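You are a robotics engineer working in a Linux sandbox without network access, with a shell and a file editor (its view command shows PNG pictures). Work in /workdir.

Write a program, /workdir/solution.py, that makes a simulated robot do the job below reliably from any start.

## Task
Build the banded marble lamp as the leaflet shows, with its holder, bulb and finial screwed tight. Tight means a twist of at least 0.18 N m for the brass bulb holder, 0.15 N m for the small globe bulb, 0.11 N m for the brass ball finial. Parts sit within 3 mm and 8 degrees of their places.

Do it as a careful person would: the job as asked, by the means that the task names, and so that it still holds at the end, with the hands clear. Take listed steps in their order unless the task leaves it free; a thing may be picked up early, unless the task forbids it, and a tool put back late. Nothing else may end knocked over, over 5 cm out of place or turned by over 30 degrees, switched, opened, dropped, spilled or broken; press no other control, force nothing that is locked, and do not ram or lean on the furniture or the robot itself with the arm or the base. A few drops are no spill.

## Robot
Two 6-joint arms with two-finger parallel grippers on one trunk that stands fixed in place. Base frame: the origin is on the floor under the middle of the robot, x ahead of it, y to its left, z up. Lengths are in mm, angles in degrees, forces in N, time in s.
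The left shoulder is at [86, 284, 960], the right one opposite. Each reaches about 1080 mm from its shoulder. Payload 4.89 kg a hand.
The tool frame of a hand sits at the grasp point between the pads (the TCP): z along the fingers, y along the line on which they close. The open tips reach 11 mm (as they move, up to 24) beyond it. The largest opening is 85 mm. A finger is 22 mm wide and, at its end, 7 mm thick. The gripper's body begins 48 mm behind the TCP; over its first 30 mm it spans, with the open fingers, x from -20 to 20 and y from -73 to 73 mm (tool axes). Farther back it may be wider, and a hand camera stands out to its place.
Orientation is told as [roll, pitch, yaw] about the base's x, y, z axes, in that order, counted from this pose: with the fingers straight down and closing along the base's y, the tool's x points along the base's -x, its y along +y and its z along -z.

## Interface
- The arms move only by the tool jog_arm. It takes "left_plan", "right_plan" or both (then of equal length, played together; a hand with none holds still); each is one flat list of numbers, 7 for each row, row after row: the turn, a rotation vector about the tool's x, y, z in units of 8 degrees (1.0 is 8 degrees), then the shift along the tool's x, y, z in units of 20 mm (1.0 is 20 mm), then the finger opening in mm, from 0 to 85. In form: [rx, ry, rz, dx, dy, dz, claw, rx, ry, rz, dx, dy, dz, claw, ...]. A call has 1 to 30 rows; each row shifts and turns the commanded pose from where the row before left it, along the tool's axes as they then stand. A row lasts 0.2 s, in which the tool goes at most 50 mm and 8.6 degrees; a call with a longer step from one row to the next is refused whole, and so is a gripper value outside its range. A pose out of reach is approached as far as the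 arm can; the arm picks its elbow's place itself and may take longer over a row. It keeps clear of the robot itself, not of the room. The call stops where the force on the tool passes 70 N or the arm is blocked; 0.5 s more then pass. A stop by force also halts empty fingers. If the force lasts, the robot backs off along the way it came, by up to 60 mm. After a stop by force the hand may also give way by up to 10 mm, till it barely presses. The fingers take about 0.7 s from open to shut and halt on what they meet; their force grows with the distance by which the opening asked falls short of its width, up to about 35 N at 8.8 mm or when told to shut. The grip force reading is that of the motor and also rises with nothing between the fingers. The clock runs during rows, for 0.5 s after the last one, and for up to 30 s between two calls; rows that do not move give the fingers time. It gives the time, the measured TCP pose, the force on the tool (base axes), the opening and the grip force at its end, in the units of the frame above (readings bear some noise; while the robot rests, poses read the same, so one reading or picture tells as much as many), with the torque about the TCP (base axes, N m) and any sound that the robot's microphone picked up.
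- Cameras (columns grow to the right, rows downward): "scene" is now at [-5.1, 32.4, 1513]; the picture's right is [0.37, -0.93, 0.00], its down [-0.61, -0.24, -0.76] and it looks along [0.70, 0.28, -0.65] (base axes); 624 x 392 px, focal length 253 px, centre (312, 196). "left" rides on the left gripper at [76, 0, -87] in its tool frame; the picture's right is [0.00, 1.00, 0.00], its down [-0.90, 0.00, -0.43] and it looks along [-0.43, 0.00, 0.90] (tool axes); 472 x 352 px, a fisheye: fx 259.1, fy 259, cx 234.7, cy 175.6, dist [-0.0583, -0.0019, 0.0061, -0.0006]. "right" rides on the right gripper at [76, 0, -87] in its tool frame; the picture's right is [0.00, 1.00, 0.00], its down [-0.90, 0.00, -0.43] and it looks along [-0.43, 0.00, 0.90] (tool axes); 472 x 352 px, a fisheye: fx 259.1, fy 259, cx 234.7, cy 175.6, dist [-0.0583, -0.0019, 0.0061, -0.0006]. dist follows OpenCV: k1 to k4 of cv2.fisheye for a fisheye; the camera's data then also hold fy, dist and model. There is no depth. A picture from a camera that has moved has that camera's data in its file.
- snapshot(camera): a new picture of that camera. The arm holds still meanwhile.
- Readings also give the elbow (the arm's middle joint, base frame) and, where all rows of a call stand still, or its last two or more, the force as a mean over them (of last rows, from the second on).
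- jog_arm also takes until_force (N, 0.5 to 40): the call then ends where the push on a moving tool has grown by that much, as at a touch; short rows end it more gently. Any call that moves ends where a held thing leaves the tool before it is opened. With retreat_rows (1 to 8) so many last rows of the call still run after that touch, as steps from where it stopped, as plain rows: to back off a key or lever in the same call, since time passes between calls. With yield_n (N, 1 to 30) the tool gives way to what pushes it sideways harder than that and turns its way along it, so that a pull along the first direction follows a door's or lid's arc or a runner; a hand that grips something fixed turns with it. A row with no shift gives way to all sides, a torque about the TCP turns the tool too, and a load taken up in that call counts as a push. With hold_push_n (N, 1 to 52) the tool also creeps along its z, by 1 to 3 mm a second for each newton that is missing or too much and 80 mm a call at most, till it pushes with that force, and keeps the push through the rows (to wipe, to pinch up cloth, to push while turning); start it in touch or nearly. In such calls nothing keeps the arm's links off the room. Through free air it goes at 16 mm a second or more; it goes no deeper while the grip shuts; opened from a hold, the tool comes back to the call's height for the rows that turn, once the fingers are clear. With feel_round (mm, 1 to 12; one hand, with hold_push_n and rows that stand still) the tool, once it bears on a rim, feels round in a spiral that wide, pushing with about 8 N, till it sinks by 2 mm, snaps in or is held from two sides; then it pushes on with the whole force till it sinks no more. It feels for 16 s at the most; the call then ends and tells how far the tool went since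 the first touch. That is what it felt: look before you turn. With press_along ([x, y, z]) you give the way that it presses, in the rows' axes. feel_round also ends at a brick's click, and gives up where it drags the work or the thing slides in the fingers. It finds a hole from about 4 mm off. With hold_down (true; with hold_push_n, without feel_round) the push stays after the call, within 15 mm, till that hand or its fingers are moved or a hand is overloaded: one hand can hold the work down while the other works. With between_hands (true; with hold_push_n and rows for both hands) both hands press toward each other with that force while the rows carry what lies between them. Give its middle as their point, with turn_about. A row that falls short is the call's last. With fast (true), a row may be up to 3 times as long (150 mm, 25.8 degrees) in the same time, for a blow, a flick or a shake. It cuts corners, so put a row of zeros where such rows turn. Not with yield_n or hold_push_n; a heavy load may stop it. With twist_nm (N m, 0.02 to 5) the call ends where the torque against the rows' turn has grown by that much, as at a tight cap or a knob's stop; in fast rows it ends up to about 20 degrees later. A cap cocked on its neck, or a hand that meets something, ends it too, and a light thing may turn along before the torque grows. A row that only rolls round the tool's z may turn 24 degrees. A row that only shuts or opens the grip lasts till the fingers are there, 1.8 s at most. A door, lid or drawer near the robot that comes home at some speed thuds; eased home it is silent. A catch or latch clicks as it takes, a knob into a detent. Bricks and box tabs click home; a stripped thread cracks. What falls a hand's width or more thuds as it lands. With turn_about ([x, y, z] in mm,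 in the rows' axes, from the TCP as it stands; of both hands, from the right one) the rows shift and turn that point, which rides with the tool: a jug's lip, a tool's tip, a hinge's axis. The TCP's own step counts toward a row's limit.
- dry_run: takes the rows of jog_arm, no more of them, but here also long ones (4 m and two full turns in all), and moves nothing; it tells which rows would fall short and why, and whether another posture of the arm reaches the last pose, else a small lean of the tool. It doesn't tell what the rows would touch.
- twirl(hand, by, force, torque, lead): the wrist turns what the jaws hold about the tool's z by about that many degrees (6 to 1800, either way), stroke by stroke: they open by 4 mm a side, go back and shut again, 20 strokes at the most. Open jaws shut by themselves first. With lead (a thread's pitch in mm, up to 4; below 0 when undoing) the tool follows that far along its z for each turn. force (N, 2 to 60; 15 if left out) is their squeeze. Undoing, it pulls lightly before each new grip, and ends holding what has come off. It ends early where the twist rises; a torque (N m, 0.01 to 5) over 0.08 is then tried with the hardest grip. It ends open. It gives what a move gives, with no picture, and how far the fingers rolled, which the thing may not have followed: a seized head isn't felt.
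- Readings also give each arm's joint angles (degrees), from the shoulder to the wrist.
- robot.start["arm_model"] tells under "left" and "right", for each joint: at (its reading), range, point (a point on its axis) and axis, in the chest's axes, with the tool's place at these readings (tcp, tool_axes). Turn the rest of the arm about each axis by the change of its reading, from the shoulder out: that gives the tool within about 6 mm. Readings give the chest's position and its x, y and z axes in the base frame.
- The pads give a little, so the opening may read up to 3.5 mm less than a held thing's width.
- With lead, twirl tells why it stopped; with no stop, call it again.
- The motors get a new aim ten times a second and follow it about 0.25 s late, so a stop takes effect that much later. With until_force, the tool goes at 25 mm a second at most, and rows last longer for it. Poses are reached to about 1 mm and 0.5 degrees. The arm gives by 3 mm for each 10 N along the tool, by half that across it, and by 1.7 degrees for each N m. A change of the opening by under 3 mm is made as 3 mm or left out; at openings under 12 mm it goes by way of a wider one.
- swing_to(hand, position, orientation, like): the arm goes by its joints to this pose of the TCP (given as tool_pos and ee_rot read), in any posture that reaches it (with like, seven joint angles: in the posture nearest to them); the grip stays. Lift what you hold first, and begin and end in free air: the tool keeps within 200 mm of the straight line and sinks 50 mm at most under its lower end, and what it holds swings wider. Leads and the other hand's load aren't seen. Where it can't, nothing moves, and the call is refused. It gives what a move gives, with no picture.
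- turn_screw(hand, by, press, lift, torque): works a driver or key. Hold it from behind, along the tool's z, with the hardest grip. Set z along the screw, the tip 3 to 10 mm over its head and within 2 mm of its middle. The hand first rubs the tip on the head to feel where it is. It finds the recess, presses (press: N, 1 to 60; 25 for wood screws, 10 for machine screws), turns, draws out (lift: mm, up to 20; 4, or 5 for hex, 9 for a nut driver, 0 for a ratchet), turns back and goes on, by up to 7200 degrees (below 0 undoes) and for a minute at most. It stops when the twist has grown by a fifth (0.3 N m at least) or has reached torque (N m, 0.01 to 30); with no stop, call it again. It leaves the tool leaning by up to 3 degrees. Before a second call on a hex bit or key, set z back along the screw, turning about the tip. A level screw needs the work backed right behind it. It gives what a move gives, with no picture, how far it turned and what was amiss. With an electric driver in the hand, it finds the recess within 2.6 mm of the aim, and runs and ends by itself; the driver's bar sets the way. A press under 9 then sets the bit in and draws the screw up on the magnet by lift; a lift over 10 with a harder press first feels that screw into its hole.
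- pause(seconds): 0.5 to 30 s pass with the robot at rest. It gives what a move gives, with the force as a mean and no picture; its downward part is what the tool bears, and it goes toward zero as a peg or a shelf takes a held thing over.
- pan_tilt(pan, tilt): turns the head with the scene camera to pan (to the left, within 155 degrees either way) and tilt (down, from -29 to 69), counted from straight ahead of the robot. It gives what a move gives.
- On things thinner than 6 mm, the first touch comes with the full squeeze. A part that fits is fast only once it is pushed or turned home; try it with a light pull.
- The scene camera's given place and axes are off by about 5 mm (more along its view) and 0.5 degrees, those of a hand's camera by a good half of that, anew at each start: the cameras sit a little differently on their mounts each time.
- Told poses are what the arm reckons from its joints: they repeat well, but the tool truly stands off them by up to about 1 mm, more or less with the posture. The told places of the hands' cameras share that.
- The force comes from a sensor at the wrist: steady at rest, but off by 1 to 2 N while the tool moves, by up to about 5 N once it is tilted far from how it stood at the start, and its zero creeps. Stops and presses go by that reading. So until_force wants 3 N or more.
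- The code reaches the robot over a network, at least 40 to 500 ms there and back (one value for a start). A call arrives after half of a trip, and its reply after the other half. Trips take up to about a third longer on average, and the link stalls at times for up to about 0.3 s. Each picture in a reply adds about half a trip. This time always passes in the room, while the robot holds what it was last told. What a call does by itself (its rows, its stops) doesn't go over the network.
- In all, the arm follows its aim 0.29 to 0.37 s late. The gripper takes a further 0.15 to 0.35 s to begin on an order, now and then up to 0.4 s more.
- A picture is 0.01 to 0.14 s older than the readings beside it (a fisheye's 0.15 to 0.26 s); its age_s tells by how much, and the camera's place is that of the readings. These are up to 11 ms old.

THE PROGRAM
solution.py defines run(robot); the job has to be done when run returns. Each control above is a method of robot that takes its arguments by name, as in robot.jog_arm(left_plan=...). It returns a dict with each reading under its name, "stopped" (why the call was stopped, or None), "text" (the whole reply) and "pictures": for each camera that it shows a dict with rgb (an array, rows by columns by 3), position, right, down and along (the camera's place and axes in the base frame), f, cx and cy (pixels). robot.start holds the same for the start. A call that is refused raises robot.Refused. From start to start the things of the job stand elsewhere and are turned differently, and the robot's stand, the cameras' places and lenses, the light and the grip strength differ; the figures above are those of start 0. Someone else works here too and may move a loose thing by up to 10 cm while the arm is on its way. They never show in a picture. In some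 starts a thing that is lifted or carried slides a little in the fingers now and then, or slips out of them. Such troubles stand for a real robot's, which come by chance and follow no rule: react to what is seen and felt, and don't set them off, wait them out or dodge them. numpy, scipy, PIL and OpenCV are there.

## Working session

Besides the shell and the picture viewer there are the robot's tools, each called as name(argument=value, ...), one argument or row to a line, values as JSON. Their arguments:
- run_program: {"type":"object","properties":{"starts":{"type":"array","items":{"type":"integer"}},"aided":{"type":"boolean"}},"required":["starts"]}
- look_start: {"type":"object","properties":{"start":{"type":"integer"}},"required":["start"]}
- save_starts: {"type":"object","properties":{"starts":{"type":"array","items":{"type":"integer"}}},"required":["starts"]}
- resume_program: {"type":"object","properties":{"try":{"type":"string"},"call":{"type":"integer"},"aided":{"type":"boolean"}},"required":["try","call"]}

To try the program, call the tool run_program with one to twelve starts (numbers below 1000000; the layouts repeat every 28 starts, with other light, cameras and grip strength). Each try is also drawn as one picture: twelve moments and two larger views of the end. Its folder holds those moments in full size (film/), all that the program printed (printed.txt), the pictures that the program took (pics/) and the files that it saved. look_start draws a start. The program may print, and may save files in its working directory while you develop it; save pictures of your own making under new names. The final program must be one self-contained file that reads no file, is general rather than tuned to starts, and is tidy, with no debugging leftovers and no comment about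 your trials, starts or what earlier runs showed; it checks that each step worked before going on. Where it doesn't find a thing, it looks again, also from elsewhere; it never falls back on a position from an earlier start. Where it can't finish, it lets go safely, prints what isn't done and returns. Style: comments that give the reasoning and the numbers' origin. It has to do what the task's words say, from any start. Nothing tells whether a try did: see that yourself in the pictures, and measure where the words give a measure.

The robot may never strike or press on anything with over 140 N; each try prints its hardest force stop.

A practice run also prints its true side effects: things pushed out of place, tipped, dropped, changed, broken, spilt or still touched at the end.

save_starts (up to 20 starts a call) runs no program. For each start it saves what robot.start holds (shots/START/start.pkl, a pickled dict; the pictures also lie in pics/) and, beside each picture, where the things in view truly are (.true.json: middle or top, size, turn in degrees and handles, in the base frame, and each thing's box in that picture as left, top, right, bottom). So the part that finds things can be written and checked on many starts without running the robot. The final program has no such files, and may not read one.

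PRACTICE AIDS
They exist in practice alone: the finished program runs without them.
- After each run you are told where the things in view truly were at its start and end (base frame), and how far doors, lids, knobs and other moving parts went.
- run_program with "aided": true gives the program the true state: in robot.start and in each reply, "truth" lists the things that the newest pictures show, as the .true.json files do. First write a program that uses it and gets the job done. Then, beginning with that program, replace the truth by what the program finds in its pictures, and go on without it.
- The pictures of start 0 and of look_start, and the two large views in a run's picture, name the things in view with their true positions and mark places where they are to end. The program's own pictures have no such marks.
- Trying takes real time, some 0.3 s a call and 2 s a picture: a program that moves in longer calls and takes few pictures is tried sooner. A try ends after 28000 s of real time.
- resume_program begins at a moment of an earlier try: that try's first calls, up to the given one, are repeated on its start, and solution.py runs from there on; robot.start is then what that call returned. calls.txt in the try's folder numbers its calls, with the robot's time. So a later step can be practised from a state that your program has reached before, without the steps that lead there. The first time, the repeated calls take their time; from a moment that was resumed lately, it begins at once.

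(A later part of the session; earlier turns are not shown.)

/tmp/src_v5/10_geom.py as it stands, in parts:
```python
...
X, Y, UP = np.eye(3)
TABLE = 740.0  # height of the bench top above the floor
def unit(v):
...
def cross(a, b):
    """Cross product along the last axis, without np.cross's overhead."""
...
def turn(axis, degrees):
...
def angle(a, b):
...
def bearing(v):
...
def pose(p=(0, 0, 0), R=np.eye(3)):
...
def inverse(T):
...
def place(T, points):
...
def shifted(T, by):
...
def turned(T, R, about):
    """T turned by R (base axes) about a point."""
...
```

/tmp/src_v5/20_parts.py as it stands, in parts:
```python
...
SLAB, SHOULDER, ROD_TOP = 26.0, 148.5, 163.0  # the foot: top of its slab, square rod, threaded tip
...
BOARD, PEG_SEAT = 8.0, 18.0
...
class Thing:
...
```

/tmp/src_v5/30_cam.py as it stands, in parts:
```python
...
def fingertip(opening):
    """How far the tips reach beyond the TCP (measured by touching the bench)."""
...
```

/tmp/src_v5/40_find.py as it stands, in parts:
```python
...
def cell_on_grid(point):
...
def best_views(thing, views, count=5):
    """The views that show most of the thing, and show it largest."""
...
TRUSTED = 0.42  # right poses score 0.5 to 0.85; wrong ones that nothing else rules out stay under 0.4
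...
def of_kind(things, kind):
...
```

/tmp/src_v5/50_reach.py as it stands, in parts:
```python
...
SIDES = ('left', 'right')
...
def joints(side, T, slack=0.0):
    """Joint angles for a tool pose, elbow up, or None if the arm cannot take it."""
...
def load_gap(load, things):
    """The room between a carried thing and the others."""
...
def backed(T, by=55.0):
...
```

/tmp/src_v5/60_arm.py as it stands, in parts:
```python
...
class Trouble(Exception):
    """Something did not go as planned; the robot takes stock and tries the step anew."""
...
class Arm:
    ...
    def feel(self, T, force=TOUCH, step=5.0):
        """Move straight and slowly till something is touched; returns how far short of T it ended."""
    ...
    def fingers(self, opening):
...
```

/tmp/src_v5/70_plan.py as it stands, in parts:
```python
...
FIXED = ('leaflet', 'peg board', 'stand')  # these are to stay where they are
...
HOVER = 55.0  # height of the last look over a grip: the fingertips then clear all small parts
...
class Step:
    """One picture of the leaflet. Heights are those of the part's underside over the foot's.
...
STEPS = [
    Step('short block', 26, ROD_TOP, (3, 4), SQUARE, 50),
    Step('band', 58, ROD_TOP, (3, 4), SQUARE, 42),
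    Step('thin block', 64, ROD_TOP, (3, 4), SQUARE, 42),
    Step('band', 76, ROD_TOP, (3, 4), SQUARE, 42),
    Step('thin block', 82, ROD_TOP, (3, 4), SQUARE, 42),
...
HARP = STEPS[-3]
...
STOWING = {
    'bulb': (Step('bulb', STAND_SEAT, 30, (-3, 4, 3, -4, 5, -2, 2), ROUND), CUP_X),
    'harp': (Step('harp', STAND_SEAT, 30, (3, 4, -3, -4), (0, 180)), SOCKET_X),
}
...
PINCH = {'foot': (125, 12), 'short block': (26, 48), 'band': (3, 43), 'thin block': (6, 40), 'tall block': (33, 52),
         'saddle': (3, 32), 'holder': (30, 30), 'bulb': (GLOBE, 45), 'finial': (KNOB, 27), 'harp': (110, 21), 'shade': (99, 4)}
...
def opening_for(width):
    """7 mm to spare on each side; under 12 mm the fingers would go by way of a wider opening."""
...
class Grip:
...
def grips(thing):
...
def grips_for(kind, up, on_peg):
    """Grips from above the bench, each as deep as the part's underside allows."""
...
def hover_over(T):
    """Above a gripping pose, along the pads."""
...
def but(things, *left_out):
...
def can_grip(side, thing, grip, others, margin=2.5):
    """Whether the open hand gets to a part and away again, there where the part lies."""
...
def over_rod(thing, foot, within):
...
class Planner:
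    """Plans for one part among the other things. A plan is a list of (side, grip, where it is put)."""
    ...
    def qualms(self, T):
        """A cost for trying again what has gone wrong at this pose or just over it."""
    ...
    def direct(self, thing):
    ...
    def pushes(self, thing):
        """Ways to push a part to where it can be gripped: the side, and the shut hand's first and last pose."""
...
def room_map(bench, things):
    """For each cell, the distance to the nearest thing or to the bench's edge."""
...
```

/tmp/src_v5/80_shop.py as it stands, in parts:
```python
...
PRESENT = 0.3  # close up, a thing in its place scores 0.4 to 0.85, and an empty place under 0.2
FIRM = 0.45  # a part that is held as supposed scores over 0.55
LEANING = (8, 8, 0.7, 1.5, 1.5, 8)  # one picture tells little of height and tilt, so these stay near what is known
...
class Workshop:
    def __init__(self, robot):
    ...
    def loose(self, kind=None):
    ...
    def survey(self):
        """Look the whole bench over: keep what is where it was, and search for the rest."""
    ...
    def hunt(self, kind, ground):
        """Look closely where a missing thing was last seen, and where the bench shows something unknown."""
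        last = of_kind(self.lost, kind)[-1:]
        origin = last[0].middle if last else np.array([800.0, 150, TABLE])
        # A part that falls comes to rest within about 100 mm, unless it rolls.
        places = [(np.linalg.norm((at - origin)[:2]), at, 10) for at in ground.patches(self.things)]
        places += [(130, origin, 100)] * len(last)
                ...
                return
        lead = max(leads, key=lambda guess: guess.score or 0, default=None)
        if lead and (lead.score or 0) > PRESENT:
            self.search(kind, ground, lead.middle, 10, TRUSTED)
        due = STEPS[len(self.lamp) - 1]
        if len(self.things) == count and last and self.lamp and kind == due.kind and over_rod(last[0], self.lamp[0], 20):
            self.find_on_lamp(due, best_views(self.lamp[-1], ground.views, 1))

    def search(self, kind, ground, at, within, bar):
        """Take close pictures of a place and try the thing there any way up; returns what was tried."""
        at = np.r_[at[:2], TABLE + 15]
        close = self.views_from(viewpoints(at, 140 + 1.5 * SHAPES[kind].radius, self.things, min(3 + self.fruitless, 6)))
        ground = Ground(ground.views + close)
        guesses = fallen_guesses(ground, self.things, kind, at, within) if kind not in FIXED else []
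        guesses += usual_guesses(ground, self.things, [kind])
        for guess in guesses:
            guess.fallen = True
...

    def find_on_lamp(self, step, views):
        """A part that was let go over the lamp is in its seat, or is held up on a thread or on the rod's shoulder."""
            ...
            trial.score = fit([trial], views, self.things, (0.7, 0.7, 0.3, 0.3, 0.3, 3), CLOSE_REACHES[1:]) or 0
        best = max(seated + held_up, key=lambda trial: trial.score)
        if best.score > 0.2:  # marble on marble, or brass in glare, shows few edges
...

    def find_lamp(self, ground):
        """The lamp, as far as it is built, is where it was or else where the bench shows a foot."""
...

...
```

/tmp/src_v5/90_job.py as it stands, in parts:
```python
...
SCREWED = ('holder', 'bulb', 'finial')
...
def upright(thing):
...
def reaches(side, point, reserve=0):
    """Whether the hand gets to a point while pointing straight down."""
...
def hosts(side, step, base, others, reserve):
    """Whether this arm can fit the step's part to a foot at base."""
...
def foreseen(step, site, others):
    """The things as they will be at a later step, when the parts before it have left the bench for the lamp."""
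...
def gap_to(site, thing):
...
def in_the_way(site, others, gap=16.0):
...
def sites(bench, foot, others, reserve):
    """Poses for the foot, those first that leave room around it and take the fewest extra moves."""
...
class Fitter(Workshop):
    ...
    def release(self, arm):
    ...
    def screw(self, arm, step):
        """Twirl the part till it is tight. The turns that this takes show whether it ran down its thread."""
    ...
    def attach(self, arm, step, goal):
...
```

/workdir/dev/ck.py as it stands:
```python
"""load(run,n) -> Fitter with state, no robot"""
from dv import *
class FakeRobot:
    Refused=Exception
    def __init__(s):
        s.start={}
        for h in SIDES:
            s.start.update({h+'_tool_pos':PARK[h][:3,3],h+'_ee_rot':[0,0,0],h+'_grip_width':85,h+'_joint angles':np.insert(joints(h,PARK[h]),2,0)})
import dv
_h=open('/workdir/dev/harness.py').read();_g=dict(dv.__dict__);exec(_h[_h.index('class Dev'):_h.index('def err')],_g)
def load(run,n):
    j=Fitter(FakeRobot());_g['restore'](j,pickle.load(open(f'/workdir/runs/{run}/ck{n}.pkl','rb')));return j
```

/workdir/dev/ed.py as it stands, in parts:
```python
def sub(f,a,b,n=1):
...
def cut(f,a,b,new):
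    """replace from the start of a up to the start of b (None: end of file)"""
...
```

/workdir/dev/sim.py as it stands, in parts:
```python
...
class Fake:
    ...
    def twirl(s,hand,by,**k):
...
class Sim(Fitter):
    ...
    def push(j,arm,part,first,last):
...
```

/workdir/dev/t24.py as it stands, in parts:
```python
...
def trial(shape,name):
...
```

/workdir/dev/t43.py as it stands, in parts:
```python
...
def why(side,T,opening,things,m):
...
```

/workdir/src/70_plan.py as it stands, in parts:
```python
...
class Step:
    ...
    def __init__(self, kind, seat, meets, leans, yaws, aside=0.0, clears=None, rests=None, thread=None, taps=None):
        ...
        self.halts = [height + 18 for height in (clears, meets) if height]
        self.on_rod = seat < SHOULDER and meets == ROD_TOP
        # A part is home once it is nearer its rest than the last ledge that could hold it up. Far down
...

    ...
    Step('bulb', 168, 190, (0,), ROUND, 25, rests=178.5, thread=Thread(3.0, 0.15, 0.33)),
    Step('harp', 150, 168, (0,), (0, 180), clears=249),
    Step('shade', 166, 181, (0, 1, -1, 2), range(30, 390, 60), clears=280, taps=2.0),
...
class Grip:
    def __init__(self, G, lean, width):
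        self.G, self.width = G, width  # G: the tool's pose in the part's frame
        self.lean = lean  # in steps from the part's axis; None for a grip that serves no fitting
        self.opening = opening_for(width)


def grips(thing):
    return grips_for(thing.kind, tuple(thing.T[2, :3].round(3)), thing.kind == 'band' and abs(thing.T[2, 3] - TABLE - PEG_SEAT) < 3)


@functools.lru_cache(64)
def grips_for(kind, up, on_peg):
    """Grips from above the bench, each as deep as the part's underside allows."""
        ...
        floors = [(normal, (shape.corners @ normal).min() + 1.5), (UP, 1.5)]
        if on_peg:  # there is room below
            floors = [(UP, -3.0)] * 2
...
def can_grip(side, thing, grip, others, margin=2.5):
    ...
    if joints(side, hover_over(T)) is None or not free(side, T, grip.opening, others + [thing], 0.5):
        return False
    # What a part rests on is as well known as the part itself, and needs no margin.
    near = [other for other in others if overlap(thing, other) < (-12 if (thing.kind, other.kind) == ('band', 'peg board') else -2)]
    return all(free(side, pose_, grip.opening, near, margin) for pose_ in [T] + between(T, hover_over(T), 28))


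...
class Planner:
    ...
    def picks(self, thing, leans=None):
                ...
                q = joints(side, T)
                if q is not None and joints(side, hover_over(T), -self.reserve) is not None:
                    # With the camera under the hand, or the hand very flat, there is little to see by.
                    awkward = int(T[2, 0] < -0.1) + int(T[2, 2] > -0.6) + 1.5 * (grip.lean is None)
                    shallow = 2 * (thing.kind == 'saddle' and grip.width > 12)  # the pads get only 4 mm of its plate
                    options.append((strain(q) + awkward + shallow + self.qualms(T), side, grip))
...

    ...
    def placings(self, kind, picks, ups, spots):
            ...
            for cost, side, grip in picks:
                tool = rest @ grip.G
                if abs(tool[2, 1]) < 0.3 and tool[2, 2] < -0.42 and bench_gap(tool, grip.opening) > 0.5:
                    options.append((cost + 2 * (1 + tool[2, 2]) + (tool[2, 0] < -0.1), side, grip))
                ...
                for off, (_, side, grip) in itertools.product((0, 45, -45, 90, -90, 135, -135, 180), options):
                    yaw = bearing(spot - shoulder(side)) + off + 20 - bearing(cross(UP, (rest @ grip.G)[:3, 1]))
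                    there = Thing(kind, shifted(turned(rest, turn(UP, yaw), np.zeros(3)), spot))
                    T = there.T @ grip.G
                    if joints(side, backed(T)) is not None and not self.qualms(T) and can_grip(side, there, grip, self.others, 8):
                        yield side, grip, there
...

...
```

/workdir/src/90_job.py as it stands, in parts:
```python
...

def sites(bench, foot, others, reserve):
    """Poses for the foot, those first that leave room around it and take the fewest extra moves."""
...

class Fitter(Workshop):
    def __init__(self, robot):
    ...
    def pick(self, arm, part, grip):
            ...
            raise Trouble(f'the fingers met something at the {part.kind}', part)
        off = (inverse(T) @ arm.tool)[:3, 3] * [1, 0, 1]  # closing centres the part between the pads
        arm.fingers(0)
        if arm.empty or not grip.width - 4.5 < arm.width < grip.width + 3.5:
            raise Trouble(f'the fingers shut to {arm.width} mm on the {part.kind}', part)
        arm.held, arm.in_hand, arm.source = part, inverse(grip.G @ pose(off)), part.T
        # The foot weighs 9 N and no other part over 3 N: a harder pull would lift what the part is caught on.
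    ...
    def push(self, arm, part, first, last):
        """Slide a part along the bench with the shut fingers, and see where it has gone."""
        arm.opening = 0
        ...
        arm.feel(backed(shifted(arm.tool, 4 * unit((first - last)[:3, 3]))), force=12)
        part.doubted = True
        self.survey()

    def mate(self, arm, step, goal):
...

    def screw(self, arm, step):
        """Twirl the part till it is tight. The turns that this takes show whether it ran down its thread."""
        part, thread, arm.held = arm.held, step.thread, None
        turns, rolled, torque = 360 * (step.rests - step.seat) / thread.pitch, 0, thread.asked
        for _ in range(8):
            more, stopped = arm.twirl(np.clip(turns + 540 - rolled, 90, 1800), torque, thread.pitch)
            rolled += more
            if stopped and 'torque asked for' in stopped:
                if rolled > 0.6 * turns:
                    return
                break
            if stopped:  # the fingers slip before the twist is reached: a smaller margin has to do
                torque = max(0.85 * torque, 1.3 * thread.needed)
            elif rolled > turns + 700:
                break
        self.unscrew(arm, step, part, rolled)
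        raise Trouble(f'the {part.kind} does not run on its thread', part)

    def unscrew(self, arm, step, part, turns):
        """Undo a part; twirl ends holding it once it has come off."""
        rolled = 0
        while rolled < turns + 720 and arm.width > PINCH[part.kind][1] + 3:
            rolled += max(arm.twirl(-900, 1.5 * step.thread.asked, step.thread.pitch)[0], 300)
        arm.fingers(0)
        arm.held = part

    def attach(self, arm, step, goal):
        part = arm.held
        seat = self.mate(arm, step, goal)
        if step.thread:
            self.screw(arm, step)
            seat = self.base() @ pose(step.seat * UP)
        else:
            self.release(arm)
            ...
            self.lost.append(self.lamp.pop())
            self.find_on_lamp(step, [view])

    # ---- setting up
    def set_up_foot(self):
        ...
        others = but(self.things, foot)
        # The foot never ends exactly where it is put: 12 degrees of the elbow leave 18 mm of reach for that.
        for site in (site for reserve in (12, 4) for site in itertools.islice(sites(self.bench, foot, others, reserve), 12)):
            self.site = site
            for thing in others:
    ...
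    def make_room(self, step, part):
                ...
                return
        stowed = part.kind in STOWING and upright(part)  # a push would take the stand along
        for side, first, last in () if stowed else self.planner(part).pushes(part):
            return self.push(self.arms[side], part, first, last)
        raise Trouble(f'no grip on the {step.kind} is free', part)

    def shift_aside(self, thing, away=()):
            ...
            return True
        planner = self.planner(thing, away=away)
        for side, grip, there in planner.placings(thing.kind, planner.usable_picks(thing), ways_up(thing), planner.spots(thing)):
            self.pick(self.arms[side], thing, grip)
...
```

```bash
cd /workdir; cat src/20_parts.py; sed -n 150,330p src/40_find.py
```

```text
# ======================================================================================
# The kit. Sizes are measured on the parts; each frame has z up as the part is fitted
# and its origin in the middle of its underside.
# ======================================================================================

HOLE = 13.0  # the square hole in the blocks, bands and saddle
SLAB, SHOULDER, ROD_TOP = 26.0, 148.5, 163.0  # the foot: top of its slab, square rod, threaded tip
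SLEEVE_X, SADDLE_PLATE, SLEEVE_TOP = 34.7, 6.0, 23.5
HARP_WIRE = [(35, 0), (35, 18), (42, 48), (42, 74), (35, 96), (21, 107), (8, 110)]
HARP_HUB, HARP_TOP = (103.0, 115.0), 130.0
SHADE_RADIUS, SHADE_HEIGHT, WASHER = 75.0, 108.0, (99.0, 102.0)
BOARD, PEG_SEAT = 8.0, 18.0
RIB = 0.8  # the holder's ribs stand out of its body by this
GLOBE, KNOB = 49.5, 26.5  # centres of the bulb's globe and the finial's ball
BALLS = {'bulb': GLOBE, 'finial': KNOB}
CUP_X, SOCKET_X, STAND_SEAT = -60.0, 45.0, 12.0  # on the stand


def make_shapes():
    saddle = Shape(3).block((81.4, 32), (81.4, 32), 0, SADDLE_PLATE, hole=HOLE)
    harp = Shape(3).cylinder(11, *HARP_HUB).cylinder(3, HARP_HUB[1], HARP_TOP, ends=(1,))
    stand = Shape(5).block((190, 60), (190, 60), 0, STAND_SEAT).cylinder(13.5, STAND_SEAT, 30, (CUP_X, 0), ends=(1,))
    for side in (-1, 1):
        saddle.cylinder(6, SADDLE_PLATE, SLEEVE_TOP, (side * SLEEVE_X, 0), ends=(1,))
        harp.wire([(side * x, 0, z) for x, z in HARP_WIRE], 2.0)
        stand.cylinder(7, STAND_SEAT, 30, (SOCKET_X + side * HARP_WIRE[0][0], 0), ends=(1,))
    shade = Shape(6).cylinder(SHADE_RADIUS, 0, SHADE_HEIGHT, wall=1.5).cylinder(13, *WASHER, ends=(1,))
    for k in range(3):
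        shade.wire([r * heading(120 * k) + 100.5 * UP for r in (14, 72)], 1.5)
    # The leaflet is an A3 card that leans back by 25 degrees on a prop; its face looks along -x.
    leaflet, face = Shape(12), np.array([(125, -210, 269), (0, -210, 0), (0, 210, 0), (125, 210, 269)], float)
    for a, b in zip(face, face[1:]):
        leaflet.crease(a, b, unit([-269, 0, 125]), unit([-269, 0, 125]))
    leaflet.solid(np.vstack([face, face[1:3] + 200 * X]), np.vstack([line(face[i - 1], face[i], 15) for i in range(4)]))
    foot = Shape(4).block((110, 110), (110, 110), 0, SLAB).block((12, 12), (12, 12), SLAB, SHOULDER)
    bulb = Shape(2.5).cylinder(3.5, 0, 3.5, ends=(-1,), top_radius=6.5).cylinder(6.7, 3.5, 18, ends=(-1,))
    bulb.cylinder(7.5, 18, 26, ends=(), top_radius=10.5)
    shapes = {
        'foot': foot.cylinder(5, SHOULDER, ROD_TOP, ends=(1,)),
        'short block': Shape(3).block((56, 56), (40, 40), 0, 32, hole=HOLE),
        'band': Shape(3).block((42.2, 42.2), (42.2, 42.2), 0, 6, hole=HOLE),
        'thin block': Shape(3).block((40, 40), (40, 40), 0, 12, hole=HOLE),
        'tall block': Shape(3).block((40, 40), (52, 52), 0, 44, hole=HOLE),
        'saddle': saddle,
        'holder': Shape(2.5).cylinder(14.2, 0, 40),
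        'bulb': bulb.cylinder(10.5, 26, 35, ends=(), top_radius=18).ball(22.4, GLOBE),
        'finial': Shape(2).cylinder(10, 0, 12).ball(13.3, KNOB),
        'harp': harp,
        'shade': shade,
        'leaflet': leaflet,
        'peg board': Shape(8).block((330, 60), (330, 60), 0, BOARD),
        'stand': stand.ring(7.3, 30, 1, (CUP_X, 0), rim=False),
    }
    return {name: shape.done(name in ('harp', 'shade')) for name, shape in shapes.items()}


SHAPES = make_shapes()


class Thing:
    def __init__(self, kind, T, level=True):
        self.kind, self.shape, self.T = kind, SHAPES[kind], T
        self.level = level  # it lies flat on a known height, so only x, y and yaw are open
        self.score, self.inspected, self.doubted = 0.0, False, False
        self.fallen = False  # it may lie any way up
        self.ready = False  # it lies where one grip will take it to its place on the lamp

    @property
    def T(self):
        return self._T

    @T.setter
    def T(self, T):
        self._T, self.middle = T, place(T, self.shape.middle)

    @property
    def clearance(self):
        """The height of its lowest corner over the bench."""
        return (self.shape.corners @ self.T[2, :3]).min() + self.T[2, 3] - TABLE

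    'foot': [Rest('foot', UP, 90)],
    'shade': [Rest('shade', UP, 1)],
    'short block': [Rest('short block', UP, 90)],
    'tall block': [Rest('tall block', UP, 90)],
    'thin block': [Rest('thin block', UP, 90)],
    'band': [Rest('band', UP, 90, height) for height in (PEG_SEAT, 0)],
    'saddle': [Rest('saddle', UP, 180), Rest('saddle', UP, 180, 11, level=False)]
    + [Rest('saddle', tipped(a, toward), 360, level=False) for toward in (X, Y) for a in (12, 23, 34)],
    'holder': [Rest('holder', X, 180, RIB)],
    'bulb': [Rest('bulb', tipped(a), 360, level=a == 78) for a in (78, 95, 114)],
    'finial': [Rest('finial', tipped(83), 360)],
}


@functools.cache
def any_rests(kind, height):
    """Every way up that a fall may leave, in steps that a fit bridges; what looks alike is left out."""
    most = {'foot': 30, 'band': 90, 'thin block': 90, 'holder': 90}.get(kind, 180)
    towards = {'saddle': (0, 30, 60, 90, 120, 150), 'harp': (90,)}.get(kind, (0,) if kind in ROUND_PARTS else (0, 45))
    ups = [UP, -UP][:1 + (most == 180)] + [tipped(a, heading(toward)) for a in range(15, min(most + 1, 180), 15) for toward in towards]
    return [Rest(kind, up, 360, height, level=False) for up in ups]


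def best_views(thing, views, count=5):
    """The views that show most of the thing, and show it largest."""
    core, worth = place(thing.T, thing.shape.core), {}
    for view in views:
        share = (view.within(view.project(core)) & ~view.behind_hand(core, 2)).mean()
        if share > 0.25:
            worth[view] = share / np.linalg.norm(view.T[:3, 3] - thing.middle)
    return sorted(worth, key=worth.get, reverse=True)[:count]


def looks(thing, views, others=()):
    """Over the thing's visible area: the share of bench green, and how yellow it is."""
    green, yellow = [], []
    for view in views:
        points = place(thing.T, thing.shape.core)
        points = points[view.within(view.project(points))]
        points = points[~view.behind_hand(points, 2) & ~view.behind(points, [t for t in others if t is not thing])]
        if len(points):
            pixels = view.project(points)
            red, _, blue = view.sample(view.rgb, pixels).astype(float).T
            green += list(view.sample(view.green, pixels))
            yellow += list((red - blue) / (red + blue + 20))
    return (np.mean(green), np.mean(yellow)) if green else (0.0, 0.0)


MARBLE = ('short block', 'tall block', 'thin block', 'bulb')
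LEAST_YELLOW = {'band': 0.12, 'holder': 0.15, 'finial': 0.15, 'saddle': 0.05}  # flat brass may glare white
LARGE = ('leaflet', 'peg board', 'stand', 'foot', 'shade')
KIT = LARGE + ('harp', 'short block', 'tall block', 'thin block', 'thin block', 'band', 'band', 'band', 'saddle', 'holder', 'bulb', 'finial')
FLAT_TOPS = {'foot': SLAB, 'stand': STAND_SEAT, 'peg board': BOARD}
TRUSTED = 0.42  # right poses score 0.5 to 0.85; wrong ones that nothing else rules out stay under 0.4


def merit(thing, views, others):
    """Edge support, less what speaks against it: a corner inside the bench, bench showing through, or the wrong colour."""
    share = support([thing], views, others)
    if share is None:
        return None
    share -= 0.08 * max(-thing.clearance - 2, 0)
    if thing.shape.airy:
        return share
    green, yellow = looks(thing, views, others)
    off_colour = yellow - 0.08 if thing.kind in MARBLE else LEAST_YELLOW.get(thing.kind, -1) - yellow
    return share - 1.5 * max(green - 0.04, 0) - 3 * max(off_colour, 0)


def settle(thing, views, others):
    """Fit a loose thing to the views and score it."""
    views = best_views(thing, views)
    if thing.kind == 'shade':
        turn_spokes(thing, views[:2], others)
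    fit([thing], views, others, RESTING if thing.level else FREE)
    thing.score = merit(thing, views, others)
    return thing.score


def turn_spokes(shade, views, others):
    trials = [Thing('shade', shade.T @ pose(R=turn(UP, yaw))) for yaw in range(0, 120, 5)]
    others = [thing for thing in others if thing is not shade]
    shade.T = max(trials, key=lambda trial: support([trial], views, others) or 0).T


def turn_stem(thing, views, others):
    """A ball's outline is the same whichever way its stem points, so all ways are tried."""
    def evidence(trial, count=None):
        # A sum, not a mean, which would favour hiding the stem behind the ball. Chance edges give under 0.25.
        return (edge_marks([trial], views[:count], others) - 0.25).sum()

    centre, others = place(thing.T, BALLS[thing.kind] * UP), [other for other in others if other is not thing]
    ways = [tipped(tilt, toward) for tilt in range(0, 181, 12) for toward in circle(1 + int(30 * np.sin(np.radians(tilt))))]
    trials = [Thing(thing.kind, turned(thing.T, align(thing.T[:3, 2], way), centre)) for way in ways]
    trials = sorted((trial for trial in trials if trial.clearance > -3), key=lambda trial: -evidence(trial, 3))[:5]
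    for trial in trials:
        fit([trial], views, others, FREE)
    thing.T = max(trials + [thing], key=evidence).T


def overlap(a, b):
    """How deep two things reach into each other."""
    if np.linalg.norm(a.middle - b.middle) > a.shape.radius + b.shape.radius:
        return -np.inf
    return max(-q.shape.distance(place(inverse(q.T) @ p.T, np.vstack([p.shape.skin, p.shape.core]))).min()
               for p, q in ((a, b), (b, a)))


def of_kind(things, kind):
    return [thing for thing in things if thing.kind == kind]


def missing(things):
    kinds = list(KIT)
    for thing in things:
        if thing.kind in kinds:
            kinds.remove(thing.kind)
    return kinds


def accept(guesses, views, things, bar=TRUSTED):
    """Add to things the guesses that the views bear out, the surest first."""
    guesses = [guess for guess in guesses if settle(guess, views, things) is not None]
    for guess in sorted(guesses, key=lambda g: -g.score - 0.05 * g.level):
        if guess.kind in missing(things) and all(overlap(guess, thing) < 3.5 for thing in things):
            if guess.kind in BALLS and not guess.level and guess.score > 0.3:
                turn_stem(guess, best_views(guess, views), things)
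            # Scored again, since what was accepted meanwhile may hide a part of it.
            if (settle(guess, views, things) or 0) > bar:
                things.append(guess)


def usual_guesses(ground, things, kinds):
    guesses = []
    for kind in dict.fromkeys(kinds):
        # Bands and the saddle may lie on something flat, and the saddle may cover a thin block.
        shared = {'band': ('peg board',), 'saddle': ('peg board', 'stand', 'thin block'), 'thin block': ('saddle',)}
        mask = ground.covered([thing for thing in things if thing.kind not in shared.get(kind, ())])
        if kind in ('leaflet', 'shade'):  # their middles may show bench, or lie beyond it
            mask = cv2.dilate(mask, disc(70))
            mask[::2] = mask[:, ::2] = 0
        guesses += ground.guesses(kind, USUAL_RESTS.get(kind, ()), mask, 3 if kind in LARGE else 2 + 2 * kinds.count(kind))
    return guesses


def fallen_guesses(ground, things, kind, near, within):
    """Poses any way up round a place: on the bench or leaning on something, and on top of what is flat."""
    shape = SHAPES[kind]
    mask = cv2.circle(np.zeros(GRID_SIZE, np.uint8), cell_of(near)[::-1].tolist(), int((within + shape.radius) / CELL), 1, -1)
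    if not shape.airy:
        mask &= ground.covered()
    if shape.radius > 60:
        mask[::2] = mask[:, ::2] = 0
    guesses = ground.guesses(kind, any_rests(kind, 0), mask, 24, 20, things)
    for under in things if kind not in LARGE else ():
        if under.kind in FLAT_TOPS:
            on_it = mask & cv2.fillConvexPoly(np.zeros_like(mask), footprint(under), 1)
            guesses += ground.guesses(kind, any_rests(kind, FLAT_TOPS[under.kind]), on_it, 8, 20, things)
    return guesses


def take_stock(ground, things, fallen=()):
    """Look for whatever of the kit is not among things, lying as usual. What has fallen is not expected to."""
    def wanted():
        return [kind for kind in missing(things) if kind not in fallen]

    for kind in LARGE:
        if kind in wanted():
            accept(usual_guesses(ground, things, [kind]), ground.views, things)
    for stand in of_kind(things, 'stand') if 'harp' in missing(things) else ():
        harp = Thing('harp', stand.T @ pose((SOCKET_X, 0, STAND_SEAT)), level=False)
        harp.inspected = True  # the stand settles how it lies
        if (settle(harp, ground.views, things) or 0) > TRUSTED:
            things.append(harp)
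    # Each round leaves less bench unexplained, and so fewer false leads for the next.
    for _ in range(3):
        accept(usual_guesses(ground, things, [kind for kind in wanted() if kind not in LARGE]), ground.views, things)
```

```bash
cd /workdir/dev; export OMP_NUM_THREADS=1; cat > t46.py <<'E'
from t43 import *
j=load('027_start66',443);part=j.loose('shade')[0];print(part.middle,bearing(part.T[:3,0]))
oth=but(j.things,part)
for dx in (0,-10,-20,-30):
    p=Thing('shade',shifted(part.T,dx*X));n=collections.Counter()
    for g in grips(p):
        for side in SIDES:
            T=p.T@g.G
            if joints(side,T,10) is not None:
                n[side,round(angle(T[:3,2],-UP)),g.lean is None,(why(side,T,g.opening,oth+[p],.5) or 'ok')[:10]]+=1
    print(dx,dict(n))
E
python3 t46.py
```

```text
[1092.3   34.6  794. ] 71.9505371704016
0 {('left', 64, False, 'reach [ 12'): 1, ('left', 64, False, 'reach [  1'): 1, ('left', 51, False, 'reach [  7'): 2, ('left', 64, False, 'reach [  6'): 2, ('left', 51, False, 'reach [ 12'): 2, ('left', 64, False, 'reach [ 11'): 2, ('left', 64, True, 'reach [ 12'): 1, ('left', 51, True, 'reach [ 12'): 3, ('left', 51, True, 'reach [  1'): 1, ('left', 64, True, 'reach [  1'): 1, ('left', 51, True, 'reach [  7'): 2, ('left', 64, True, 'reach [  6'): 2, ('left', 64, True, 'reach [ 11'): 1, ('left', 64, True, 'hand:shade'): 1}
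-10 {('left', 64, False, 'arm:saddle'): 1, ('left', 51, False, 'arm:saddle'): 1, ('left', 51, False, 'reach [  1'): 1, ('left', 64, False, 'reach [  1'): 1, ('left', 51, False, 'hand:shade'): 2, ('left', 64, False, 'hand:shade'): 3, ('left', 51, False, 'arm:harp -'): 2, ('left', 64, False, 'reach [ 11'): 1, ('left', 64, True, 'arm:saddle'): 2, ('left', 51, True, 'arm:saddle'): 1, ('left', 51, True, 'reach [  1'): 1, ('left', 64, True, 'reach [  1'): 1, ('left', 51, True, 'ok'): 2, ('left', 64, True, 'hand:shade'): 2, ('left', 51, True, 'arm:harp -'): 2, ('left', 64, True, 'reach [ 11'): 1}
-20 {('left', 64, False, 'arm:band -'): 1, ('left', 51, False, 'arm:harp -'): 1, ('left', 51, False, 'reach [  1'): 2, ('left', 64, False, 'reach [  1'): 2, ('left', 64, False, 'reach [ 18'): 1, ('left', 51, False, 'reach [ 17'): 1, ('right', 64, False, 'reach [ 15'): 2, ('left', 39, False, 'reach [ 10'): 2, ('left', 51, False, 'hand:shade'): 2, ('left', 64, False, 'hand:shade'): 2, ('left', 51, False, 'arm:tall b'): 2, ('left', 64, False, 'reach [ 11'): 1, ('left', 64, False, 'arm:thin b'): 1, ('left', 64, False, 'reach [ 17'): 1, ('left', 64, True, 'arm:thin b'): 1, ('left', 51, True, 'arm:harp -'): 3, ('left', 51, True, 'reach [  1'): 2, ('left', 64, True, 'reach [  1'): 2, ('left', 64, True, 'reach [ 18'): 1, ('left', 51, True, 'reach [ 17'): 1, ('right', 64, True, 'reach [ 15'): 2, ('left', 39, True, 'reach [ 10'): 2, ('left', 51, True, 'ok'): 2, ('left', 64, True, 'hand:shade'): 2, ('left', 64, True, 'reach [ 11'): 1, ('left', 64, True, 'arm:band -'): 1, ('left', 64, True, 'reach [ 17'): 1}
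-30 {('left', 64, False, 'arm:foot -'): 1, ('left', 51, False, 'arm:tall b'): 5, ('left', 39, False, 'reach [ 12'): 1, ('left', 39, False, 'reach [  1'): 2, ('left', 51, False, 'reach [  1'): 1, ('left', 64, False, 'reach [  1'): 1, ('left', 64, False, 'arm:thin b'): 3, ('left', 39, False, 'reach [ 16'): 1, ('right', 64, False, 'hand:shade'): 1, ('right', 51, False, 'reach [ 16'): 3, ('right', 64, False, 'reach [ 15'): 1, ('right', 64, False, 'reach [ 10'): 2, ('right', 51, False, 'reach [ 11'): 2, ('left', 39, False, 'ok'): 2, ('left', 51, False, 'hand:shade'): 2, ('left', 64, False, 'hand:shade'): 2, ('left', 39, False, 'reach [ 14'): 2, ('left', 64, False, 'reach [ 12'): 1, ('left', 64, False, 'arm:band -'): 1, ('left', 51, False, 'reach [ 17'): 1, ('right', 51, False, 'reach [  1'): 1, ('right', 64, False, 'reach [  1'): 1, ('right', 64, False, 'reach [ 16'): 1, ('left', 64, True, 'arm:foot -'): 1, ('left', 51, True, 'arm:tall b'): 5, ('left', 39, True, 'reach [ 12'): 1, ('left', 39, True, 'reach [  1'): 2, ('left', 51, True, 'reach [  1'): 1, ('left', 64, True, 'reach [  1'): 1, ('left', 64, True, 'arm:band -'): 3, ('left', 39, True, 'reach [ 16'): 1, ('right', 64, True, 'hand:shade'): 1, ('right', 51, True, 'reach [ 16'): 3, ('right', 64, True, 'reach [ 15'): 1, ('right', 64, True, 'reach [ 10'): 2, ('right', 51, True, 'reach [ 11'): 2, ('left', 39, True, 'ok'): 2, ('left', 51, True, 'ok'): 2, ('left', 64, True, 'hand:shade'): 2, ('left', 39, True, 'reach [ 14'): 2, ('left', 64, True, 'reach [ 12'): 1, ('left', 64, True, 'arm:thin b'): 1, ('left', 51, True, 'reach [ 17'): 1, ('right', 51, True, 'reach [  1'): 1, ('right', 64, True, 'reach [  1'): 1, ('right', 64, True, 'reach [ 16'): 1}
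```

```bash
cd /workdir/dev; python3 - <<'E'
from ed import *
# --- planner: harp leans, tipping grip on the shade, hand-over grips for bands
sub('70_plan','''    Step('harp', 150, 168, (0,), (0, 180), clears=249),''','''    Step('harp', 150, 168, (0, 1, -1), (0, 180), clears=249),''')
sub('70_plan','''        self.on_rod = seat < SHOULDER''','''        self.turns = thread and 360 * (self.rests - seat) / thread.pitch
        self.on_rod = seat < SHOULDER''')
sub('70_plan','''    def __init__(self, G, lean, width):
        self.G, self.width = G, width  # G: the tool's pose in the part's frame
        self.lean = lean  # in steps from the part's axis; None for a grip that serves no fitting
        self.opening = opening_for(width)


def grips(thing):
    return grips_for(thing.kind, tuple(thing.T[2, :3].round(3)), thing.kind == 'band' and abs(thing.T[2, 3] - TABLE - PEG_SEAT) < 3)
''','''    def __init__(self, G, lean, width, shut=None):
        self.G, self.width = G, width  # G: the tool's pose in the part's frame
        self.lean = lean  # in steps from the part's axis; None for a grip that serves no fitting
        self.shut = shut or self  # the grip that results, where shutting the fingers tips the part
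        self.opening = opening_for(width) + 12 * bool(shut)


def on_peg(thing):
    return thing.kind == 'band' and abs(thing.T[2, 3] - TABLE - PEG_SEAT) < 3


def grips(thing):
    up = tuple(thing.T[2, :3].round(3))
    found = grips_for(thing.kind, up, on_peg(thing))
    if on_peg(thing):  # the deep grips that a peg allows cannot lay a band on the bench for the other hand
        return found + [Grip(grip.G, None, grip.width) for grip in grips_for(thing.kind, up, False)]
    if thing.kind == 'shade' and up[2] > 0.9:
        return found + [tipping(grip, tilt) for grip in found if grip.lean == 0 for tilt in (20, 30, 40)]
    return found


def tipping(grip, tilt):
    """Leaning across the shade's near wall, the hand reaches 80 mm farther; the light shade follows the pads."""
    pinch = place(grip.G, (fingertip(grip.width) - 10) * UP)
    return Grip(turned(grip.G, turn(unit(cross(UP, pinch)), tilt), pinch), None, grip.width, grip)
''')
sub('70_plan','def grips_for(kind, up, on_peg):','def grips_for(kind, up, raised):')
sub('70_plan','        if on_peg:  # there is room below','        if raised:  # there is room below')
sub('70_plan','''        return False
    # What a part rests on''','''        return False
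    if grip.shut is not grip and load_gap(Thing(thing.kind, T @ inverse(grip.shut.G)), others) < margin:
        return False
    # What a part rests on''')
sub('70_plan','''int(T[2, 2] > -0.6) + 1.5 * (grip.lean is None)
''','''int(T[2, 2] > -0.6) + 1.5 * (grip.lean is None) + 4 * (grip.shut is not grip)
''')
sub('70_plan','''                tool = rest @ grip.G
''','''                tool = rest @ grip.shut.G
''')
sub('70_plan','''bearing(cross(UP, (rest @ grip.G)[:3, 1]))''','''bearing(cross(UP, (rest @ grip.shut.G)[:3, 1]))''')
sub('70_plan','''                    T = there.T @ grip.G
                    if joints(side, backed(T)) is not None and not self.qualms(T) and can_grip(side, there, grip, self.others, 8):''','''                    T = there.T @ grip.shut.G
                    if joints(side, backed(T)) is not None and not self.qualms(T) and can_grip(side, there, grip.shut, self.others, 8):''')
sub('70_plan','joints(side, hover_over(T), -self.reserve) is not None','joints(side, hover_over(T), -self.reserve / 3) is not None')
# --- sites
cut('90_job','def sites(bench','class Fitter','''def sites(bench, foot, others):
    """Poses for the foot, those first that leave room around it and take the fewest extra moves."""
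    fixed = [thing for thing in others if thing.kind in FIXED]
    room = room_map(bench, fixed)
    fetchers = {thing: {side for side in SIDES if reaches(side, thing.middle + HOVER * UP)} or set(SIDES) for thing in others}
    options = []
    for T in [foot.T] + [pose((x, y, TABLE)) for x in range(670, 860, 12) for y in range(-300, 350, 12)]:
        site, space = Thing('foot', T), room[cell_on_grid(T[:3, 3])]
        if space < 64 or any(gap_to(site, thing) < 8 for thing in fixed):
            continue
        # What lies on its side has to be picked up and stood upright in any case.
        moves = sum(0.1 if thing.kind in SCREWED else 1 for thing in in_the_way(site, others)) + (T is not foot.T)
        # The foot never ends exactly where it is put: 12 degrees of the elbow leave 18 mm of reach for that.
        for reserve, risk in ((12, 0), (4, 1)):
            # An upright hand is 365 mm up for the finial, and for the parts up to the bulb never above 280 mm.
            high, low = ({side for side in SIDES if reaches(side, T[:3, 3] + height * UP, reserve)} for height in (365, 280))
            fitters = {step.kind: high if step.kind in ('harp', 'shade', 'finial') else low for step in STEPS}
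            handed_over = sum(thing.kind in fitters and not fetchers[thing] & fitters[thing.kind] for thing in others)
            if high:
                cost = moves + risk + handed_over - 0.5 * (len(high) + len(low)) - min(space, 130) / 25
                options.append((cost, site, fitters, reserve))
    for _, site, fitters, reserve in sorted(options, key=lambda option: option[0]):
        staying = but(others, *in_the_way(site, others)) + [site]
        # The harp stands nowhere but in its stand, so one grip has to take it from there to the lamp.
        planner = Planner(foreseen(HARP, site, but(staying, *of_kind(staying, 'harp'))), None, HARP, site.T, reserve=reserve)
        if (all(planner.direct(harp) for harp in of_kind(others, 'harp') if upright(harp))
                and all(hosts(side, step, site.T, staying, reserve / 2) for step in STEPS for side in fitters[step.kind])):
            yield site


''')
sub('90_job','''        # The foot never ends exactly where it is put: 12 degrees of the elbow leave 18 mm of reach for that.
        for site in (site for reserve in (12, 4) for site in itertools.islice(sites(self.bench, foot, others, reserve), 12)):
''','''        for site in itertools.islice(sites(self.bench, foot, others), 30):
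''')
# --- pick / push / screw
sub('90_job','''        off = (inverse(T) @ arm.tool)[:3, 3] * [1, 0, 1]  # closing centres the part between the pads
        arm.fingers(0)
''','''        off = (inverse(T) @ arm.tool)[:3, 3] * [1, 0, 1]  # closing centres the part between the pads
        if part.kind in SCREWED and self.lamp and over_rod(part, self.lamp[0], 5):  # left from an earlier attempt
            self.unscrew(arm, STEPS[len(self.lamp) - 1])
        arm.fingers(0)
''')
sub('90_job','part, inverse(grip.G @ pose(off)), part.T','part, inverse(grip.shut.G @ pose(off)), part.T')
sub('90_job','''        """Slide a part along the bench with the shut fingers, and see where it has gone."""''','''        """Slide a part along the bench with the shut fingers. Where it ends has to be seen."""''')
sub('90_job','''        part.doubted = True
        self.survey()
''','''        raise Trouble(f'the {part.kind} had to be pushed into the open', part)
''')
cut('90_job','    def screw(self','    def attach(','''    def screw(self, arm, step):
        """Twirl the part till it is tight. The turns that this takes show whether it ran down its thread."""
        part, thread, rolled, torque = arm.held, step.thread, 0, step.thread.asked
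        slid = arm.in_hand[2, 3] - (PINCH[part.kind][0] + fingertip(arm.width) - 10)
        if slid > 4:  # it would screw itself out of the fingers, so they take it lower down
            self.release(arm)
            arm.feel(shifted(arm.tool, -slid * UP))
        arm.held = None
        for _ in range(8):
            more, stopped = arm.twirl(np.clip(step.turns + 540 - rolled, 90, 1800), torque, thread.pitch)
            rolled += more
            if arm.empty:
                raise Trouble(f'the {part.kind} has got out of the fingers', part)
            if stopped and 'torque asked for' in stopped:
                if rolled > 0.6 * step.turns:
                    return
                break
            if stopped:  # the fingers slip before the twist is reached: a smaller margin has to do
                torque = max(0.85 * torque, 1.3 * thread.needed)
            elif rolled > step.turns + 700:
                break
        self.unscrew(arm, step)
        arm.fingers(0)
        arm.held = part
        raise Trouble(f'the {part.kind} does not run on its thread', part)

    def unscrew(self, arm, step):
        """Undo the part between the open fingers; twirl ends holding it once it has come off."""
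        rolled = 0
        while rolled < step.turns + 720 and arm.width > PINCH[step.kind][1] + 3:
            rolled += max(arm.twirl(-900, 1.5 * step.thread.asked, step.thread.pitch)[0], 300)

''')
sub('90_job','''        stowed = part.kind in STOWING and upright(part)  # a push would take the stand along
        for side, first, last in () if stowed else self.planner(part).pushes(part):
            return self.push(self.arms[side], part, first, last)
''','''        stowed = on_peg(part) or part.kind in STOWING and upright(part)  # a push would take the board along
        for side, first, last in () if stowed else self.planner(part).pushes(part):
            self.push(self.arms[side], part, first, last)
''')
sub('90_job','''        planner = self.planner(thing, away=away)
''','''        planner = self.planner(thing, away=[(thing.middle, 100), *away])
''')
sub('90_job','''            self.find_on_lamp(step, [view])
''','''            self.adopt(step, self.find_on_lamp(step, [view]), FAINT)
''')
# --- hunt
sub('80_shop','''FIRM = 0.45''','''FAINT = 0.2  # marble on marble, or brass in glare, shows no more than this
FIRM = 0.45''')
cut('80_shop','        lead = max(leads, key','    def search(','''        due = STEPS[len(self.lamp) - 1]
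        on_lamp = self.find_on_lamp(due, best_views(self.lamp[-1], ground.views, 1)) if self.lamp and kind == due.kind else None
        if on_lamp and self.adopt(due, on_lamp, TRUSTED):
            return
        lead = max(leads, key=lambda guess: guess.score or 0, default=None)
        if lead and (lead.score or 0) > PRESENT:
            self.search(kind, ground, lead.middle, 10, TRUSTED)
        if len(self.things) == count and on_lamp and last and over_rod(last[0], self.lamp[0], 20):
            self.adopt(due, on_lamp, FAINT)

''')
cut('80_shop','''        best = max(seated + held_up''','    def find_lamp(','''        return max(seated + held_up, key=lambda trial: trial.score)

    def adopt(self, step, part, bar):
        """Take a part as being on the lamp if it scores enough, and as fitted if it needs nothing more."""
        if part.score > bar:
            part.inspected = True
            self.things.append(part)
            if not step.thread and abs(part.T[2, 3] - TABLE - step.seat) < 2.2:
                self.lamp.append(part)
        return part.score > bar

''')
E
grep -n "find_on_lamp\|def push\|def survey\|unscrew" harness.py sim.py x_*.py | cut -c1-220; sed -n '/def find_on_lamp/,/def find_lamp/p' ../src/80_shop.py
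```

```text
harness.py:67:    wrap(Workshop,'find_on_lamp',None,lambda s,x,r,st,v:note('  ONLAMP',st.kind,s.things[-1].kind,round(s.things[-1].T[2,3]-TABLE,1),round(s.things[-1].score,2),len(s.lamp),err(s.things[-1])))
sim.py:71:    def survey(j):
sim.py:79:    def find_on_lamp(j,*a):t=j.lost.pop();j.things.append(t);j.lamp.append(t)
sim.py:105:    def push(j,arm,part,first,last):
    def find_on_lamp(self, step, views):
        """A part that was let go over the lamp is in its seat, or is held up on a thread or on the rod's shoulder."""
        base = self.base()
        views = views + self.views_from(viewpoints(place(base, (step.rests + 10) * UP), 150 + SHAPES[step.kind].radius, self.things, 2))
        seated = [Thing(step.kind, shifted(goal, (step.rests - step.seat) * UP)) for goal in step.goals(base)[:2]]
        held_up = [Thing(step.kind, base @ pose(SHOULDER * UP, turn(UP, yaw))) for yaw in range(0, 180, 10) if step.on_rod]
        fit(self.lamp, views, self.things + seated[:1], RESTING, CLOSE_REACHES)
        for trial in seated + held_up:
            trial.score = fit([trial], views, self.things, (0.7, 0.7, 0.3, 0.3, 0.3, 3), CLOSE_REACHES[1:]) or 0
        return max(seated + held_up, key=lambda trial: trial.score)

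    def adopt(self, step, part, bar):
        """Take a part as being on the lamp if it scores enough, and as fitted if it needs nothing more."""
        if part.score > bar:
            part.inspected = True
            self.things.append(part)
            if not step.thread and abs(part.T[2, 3] - TABLE - step.seat) < 2.2:
                self.lamp.append(part)
        return part.score > bar

    def find_lamp(self, ground):
```

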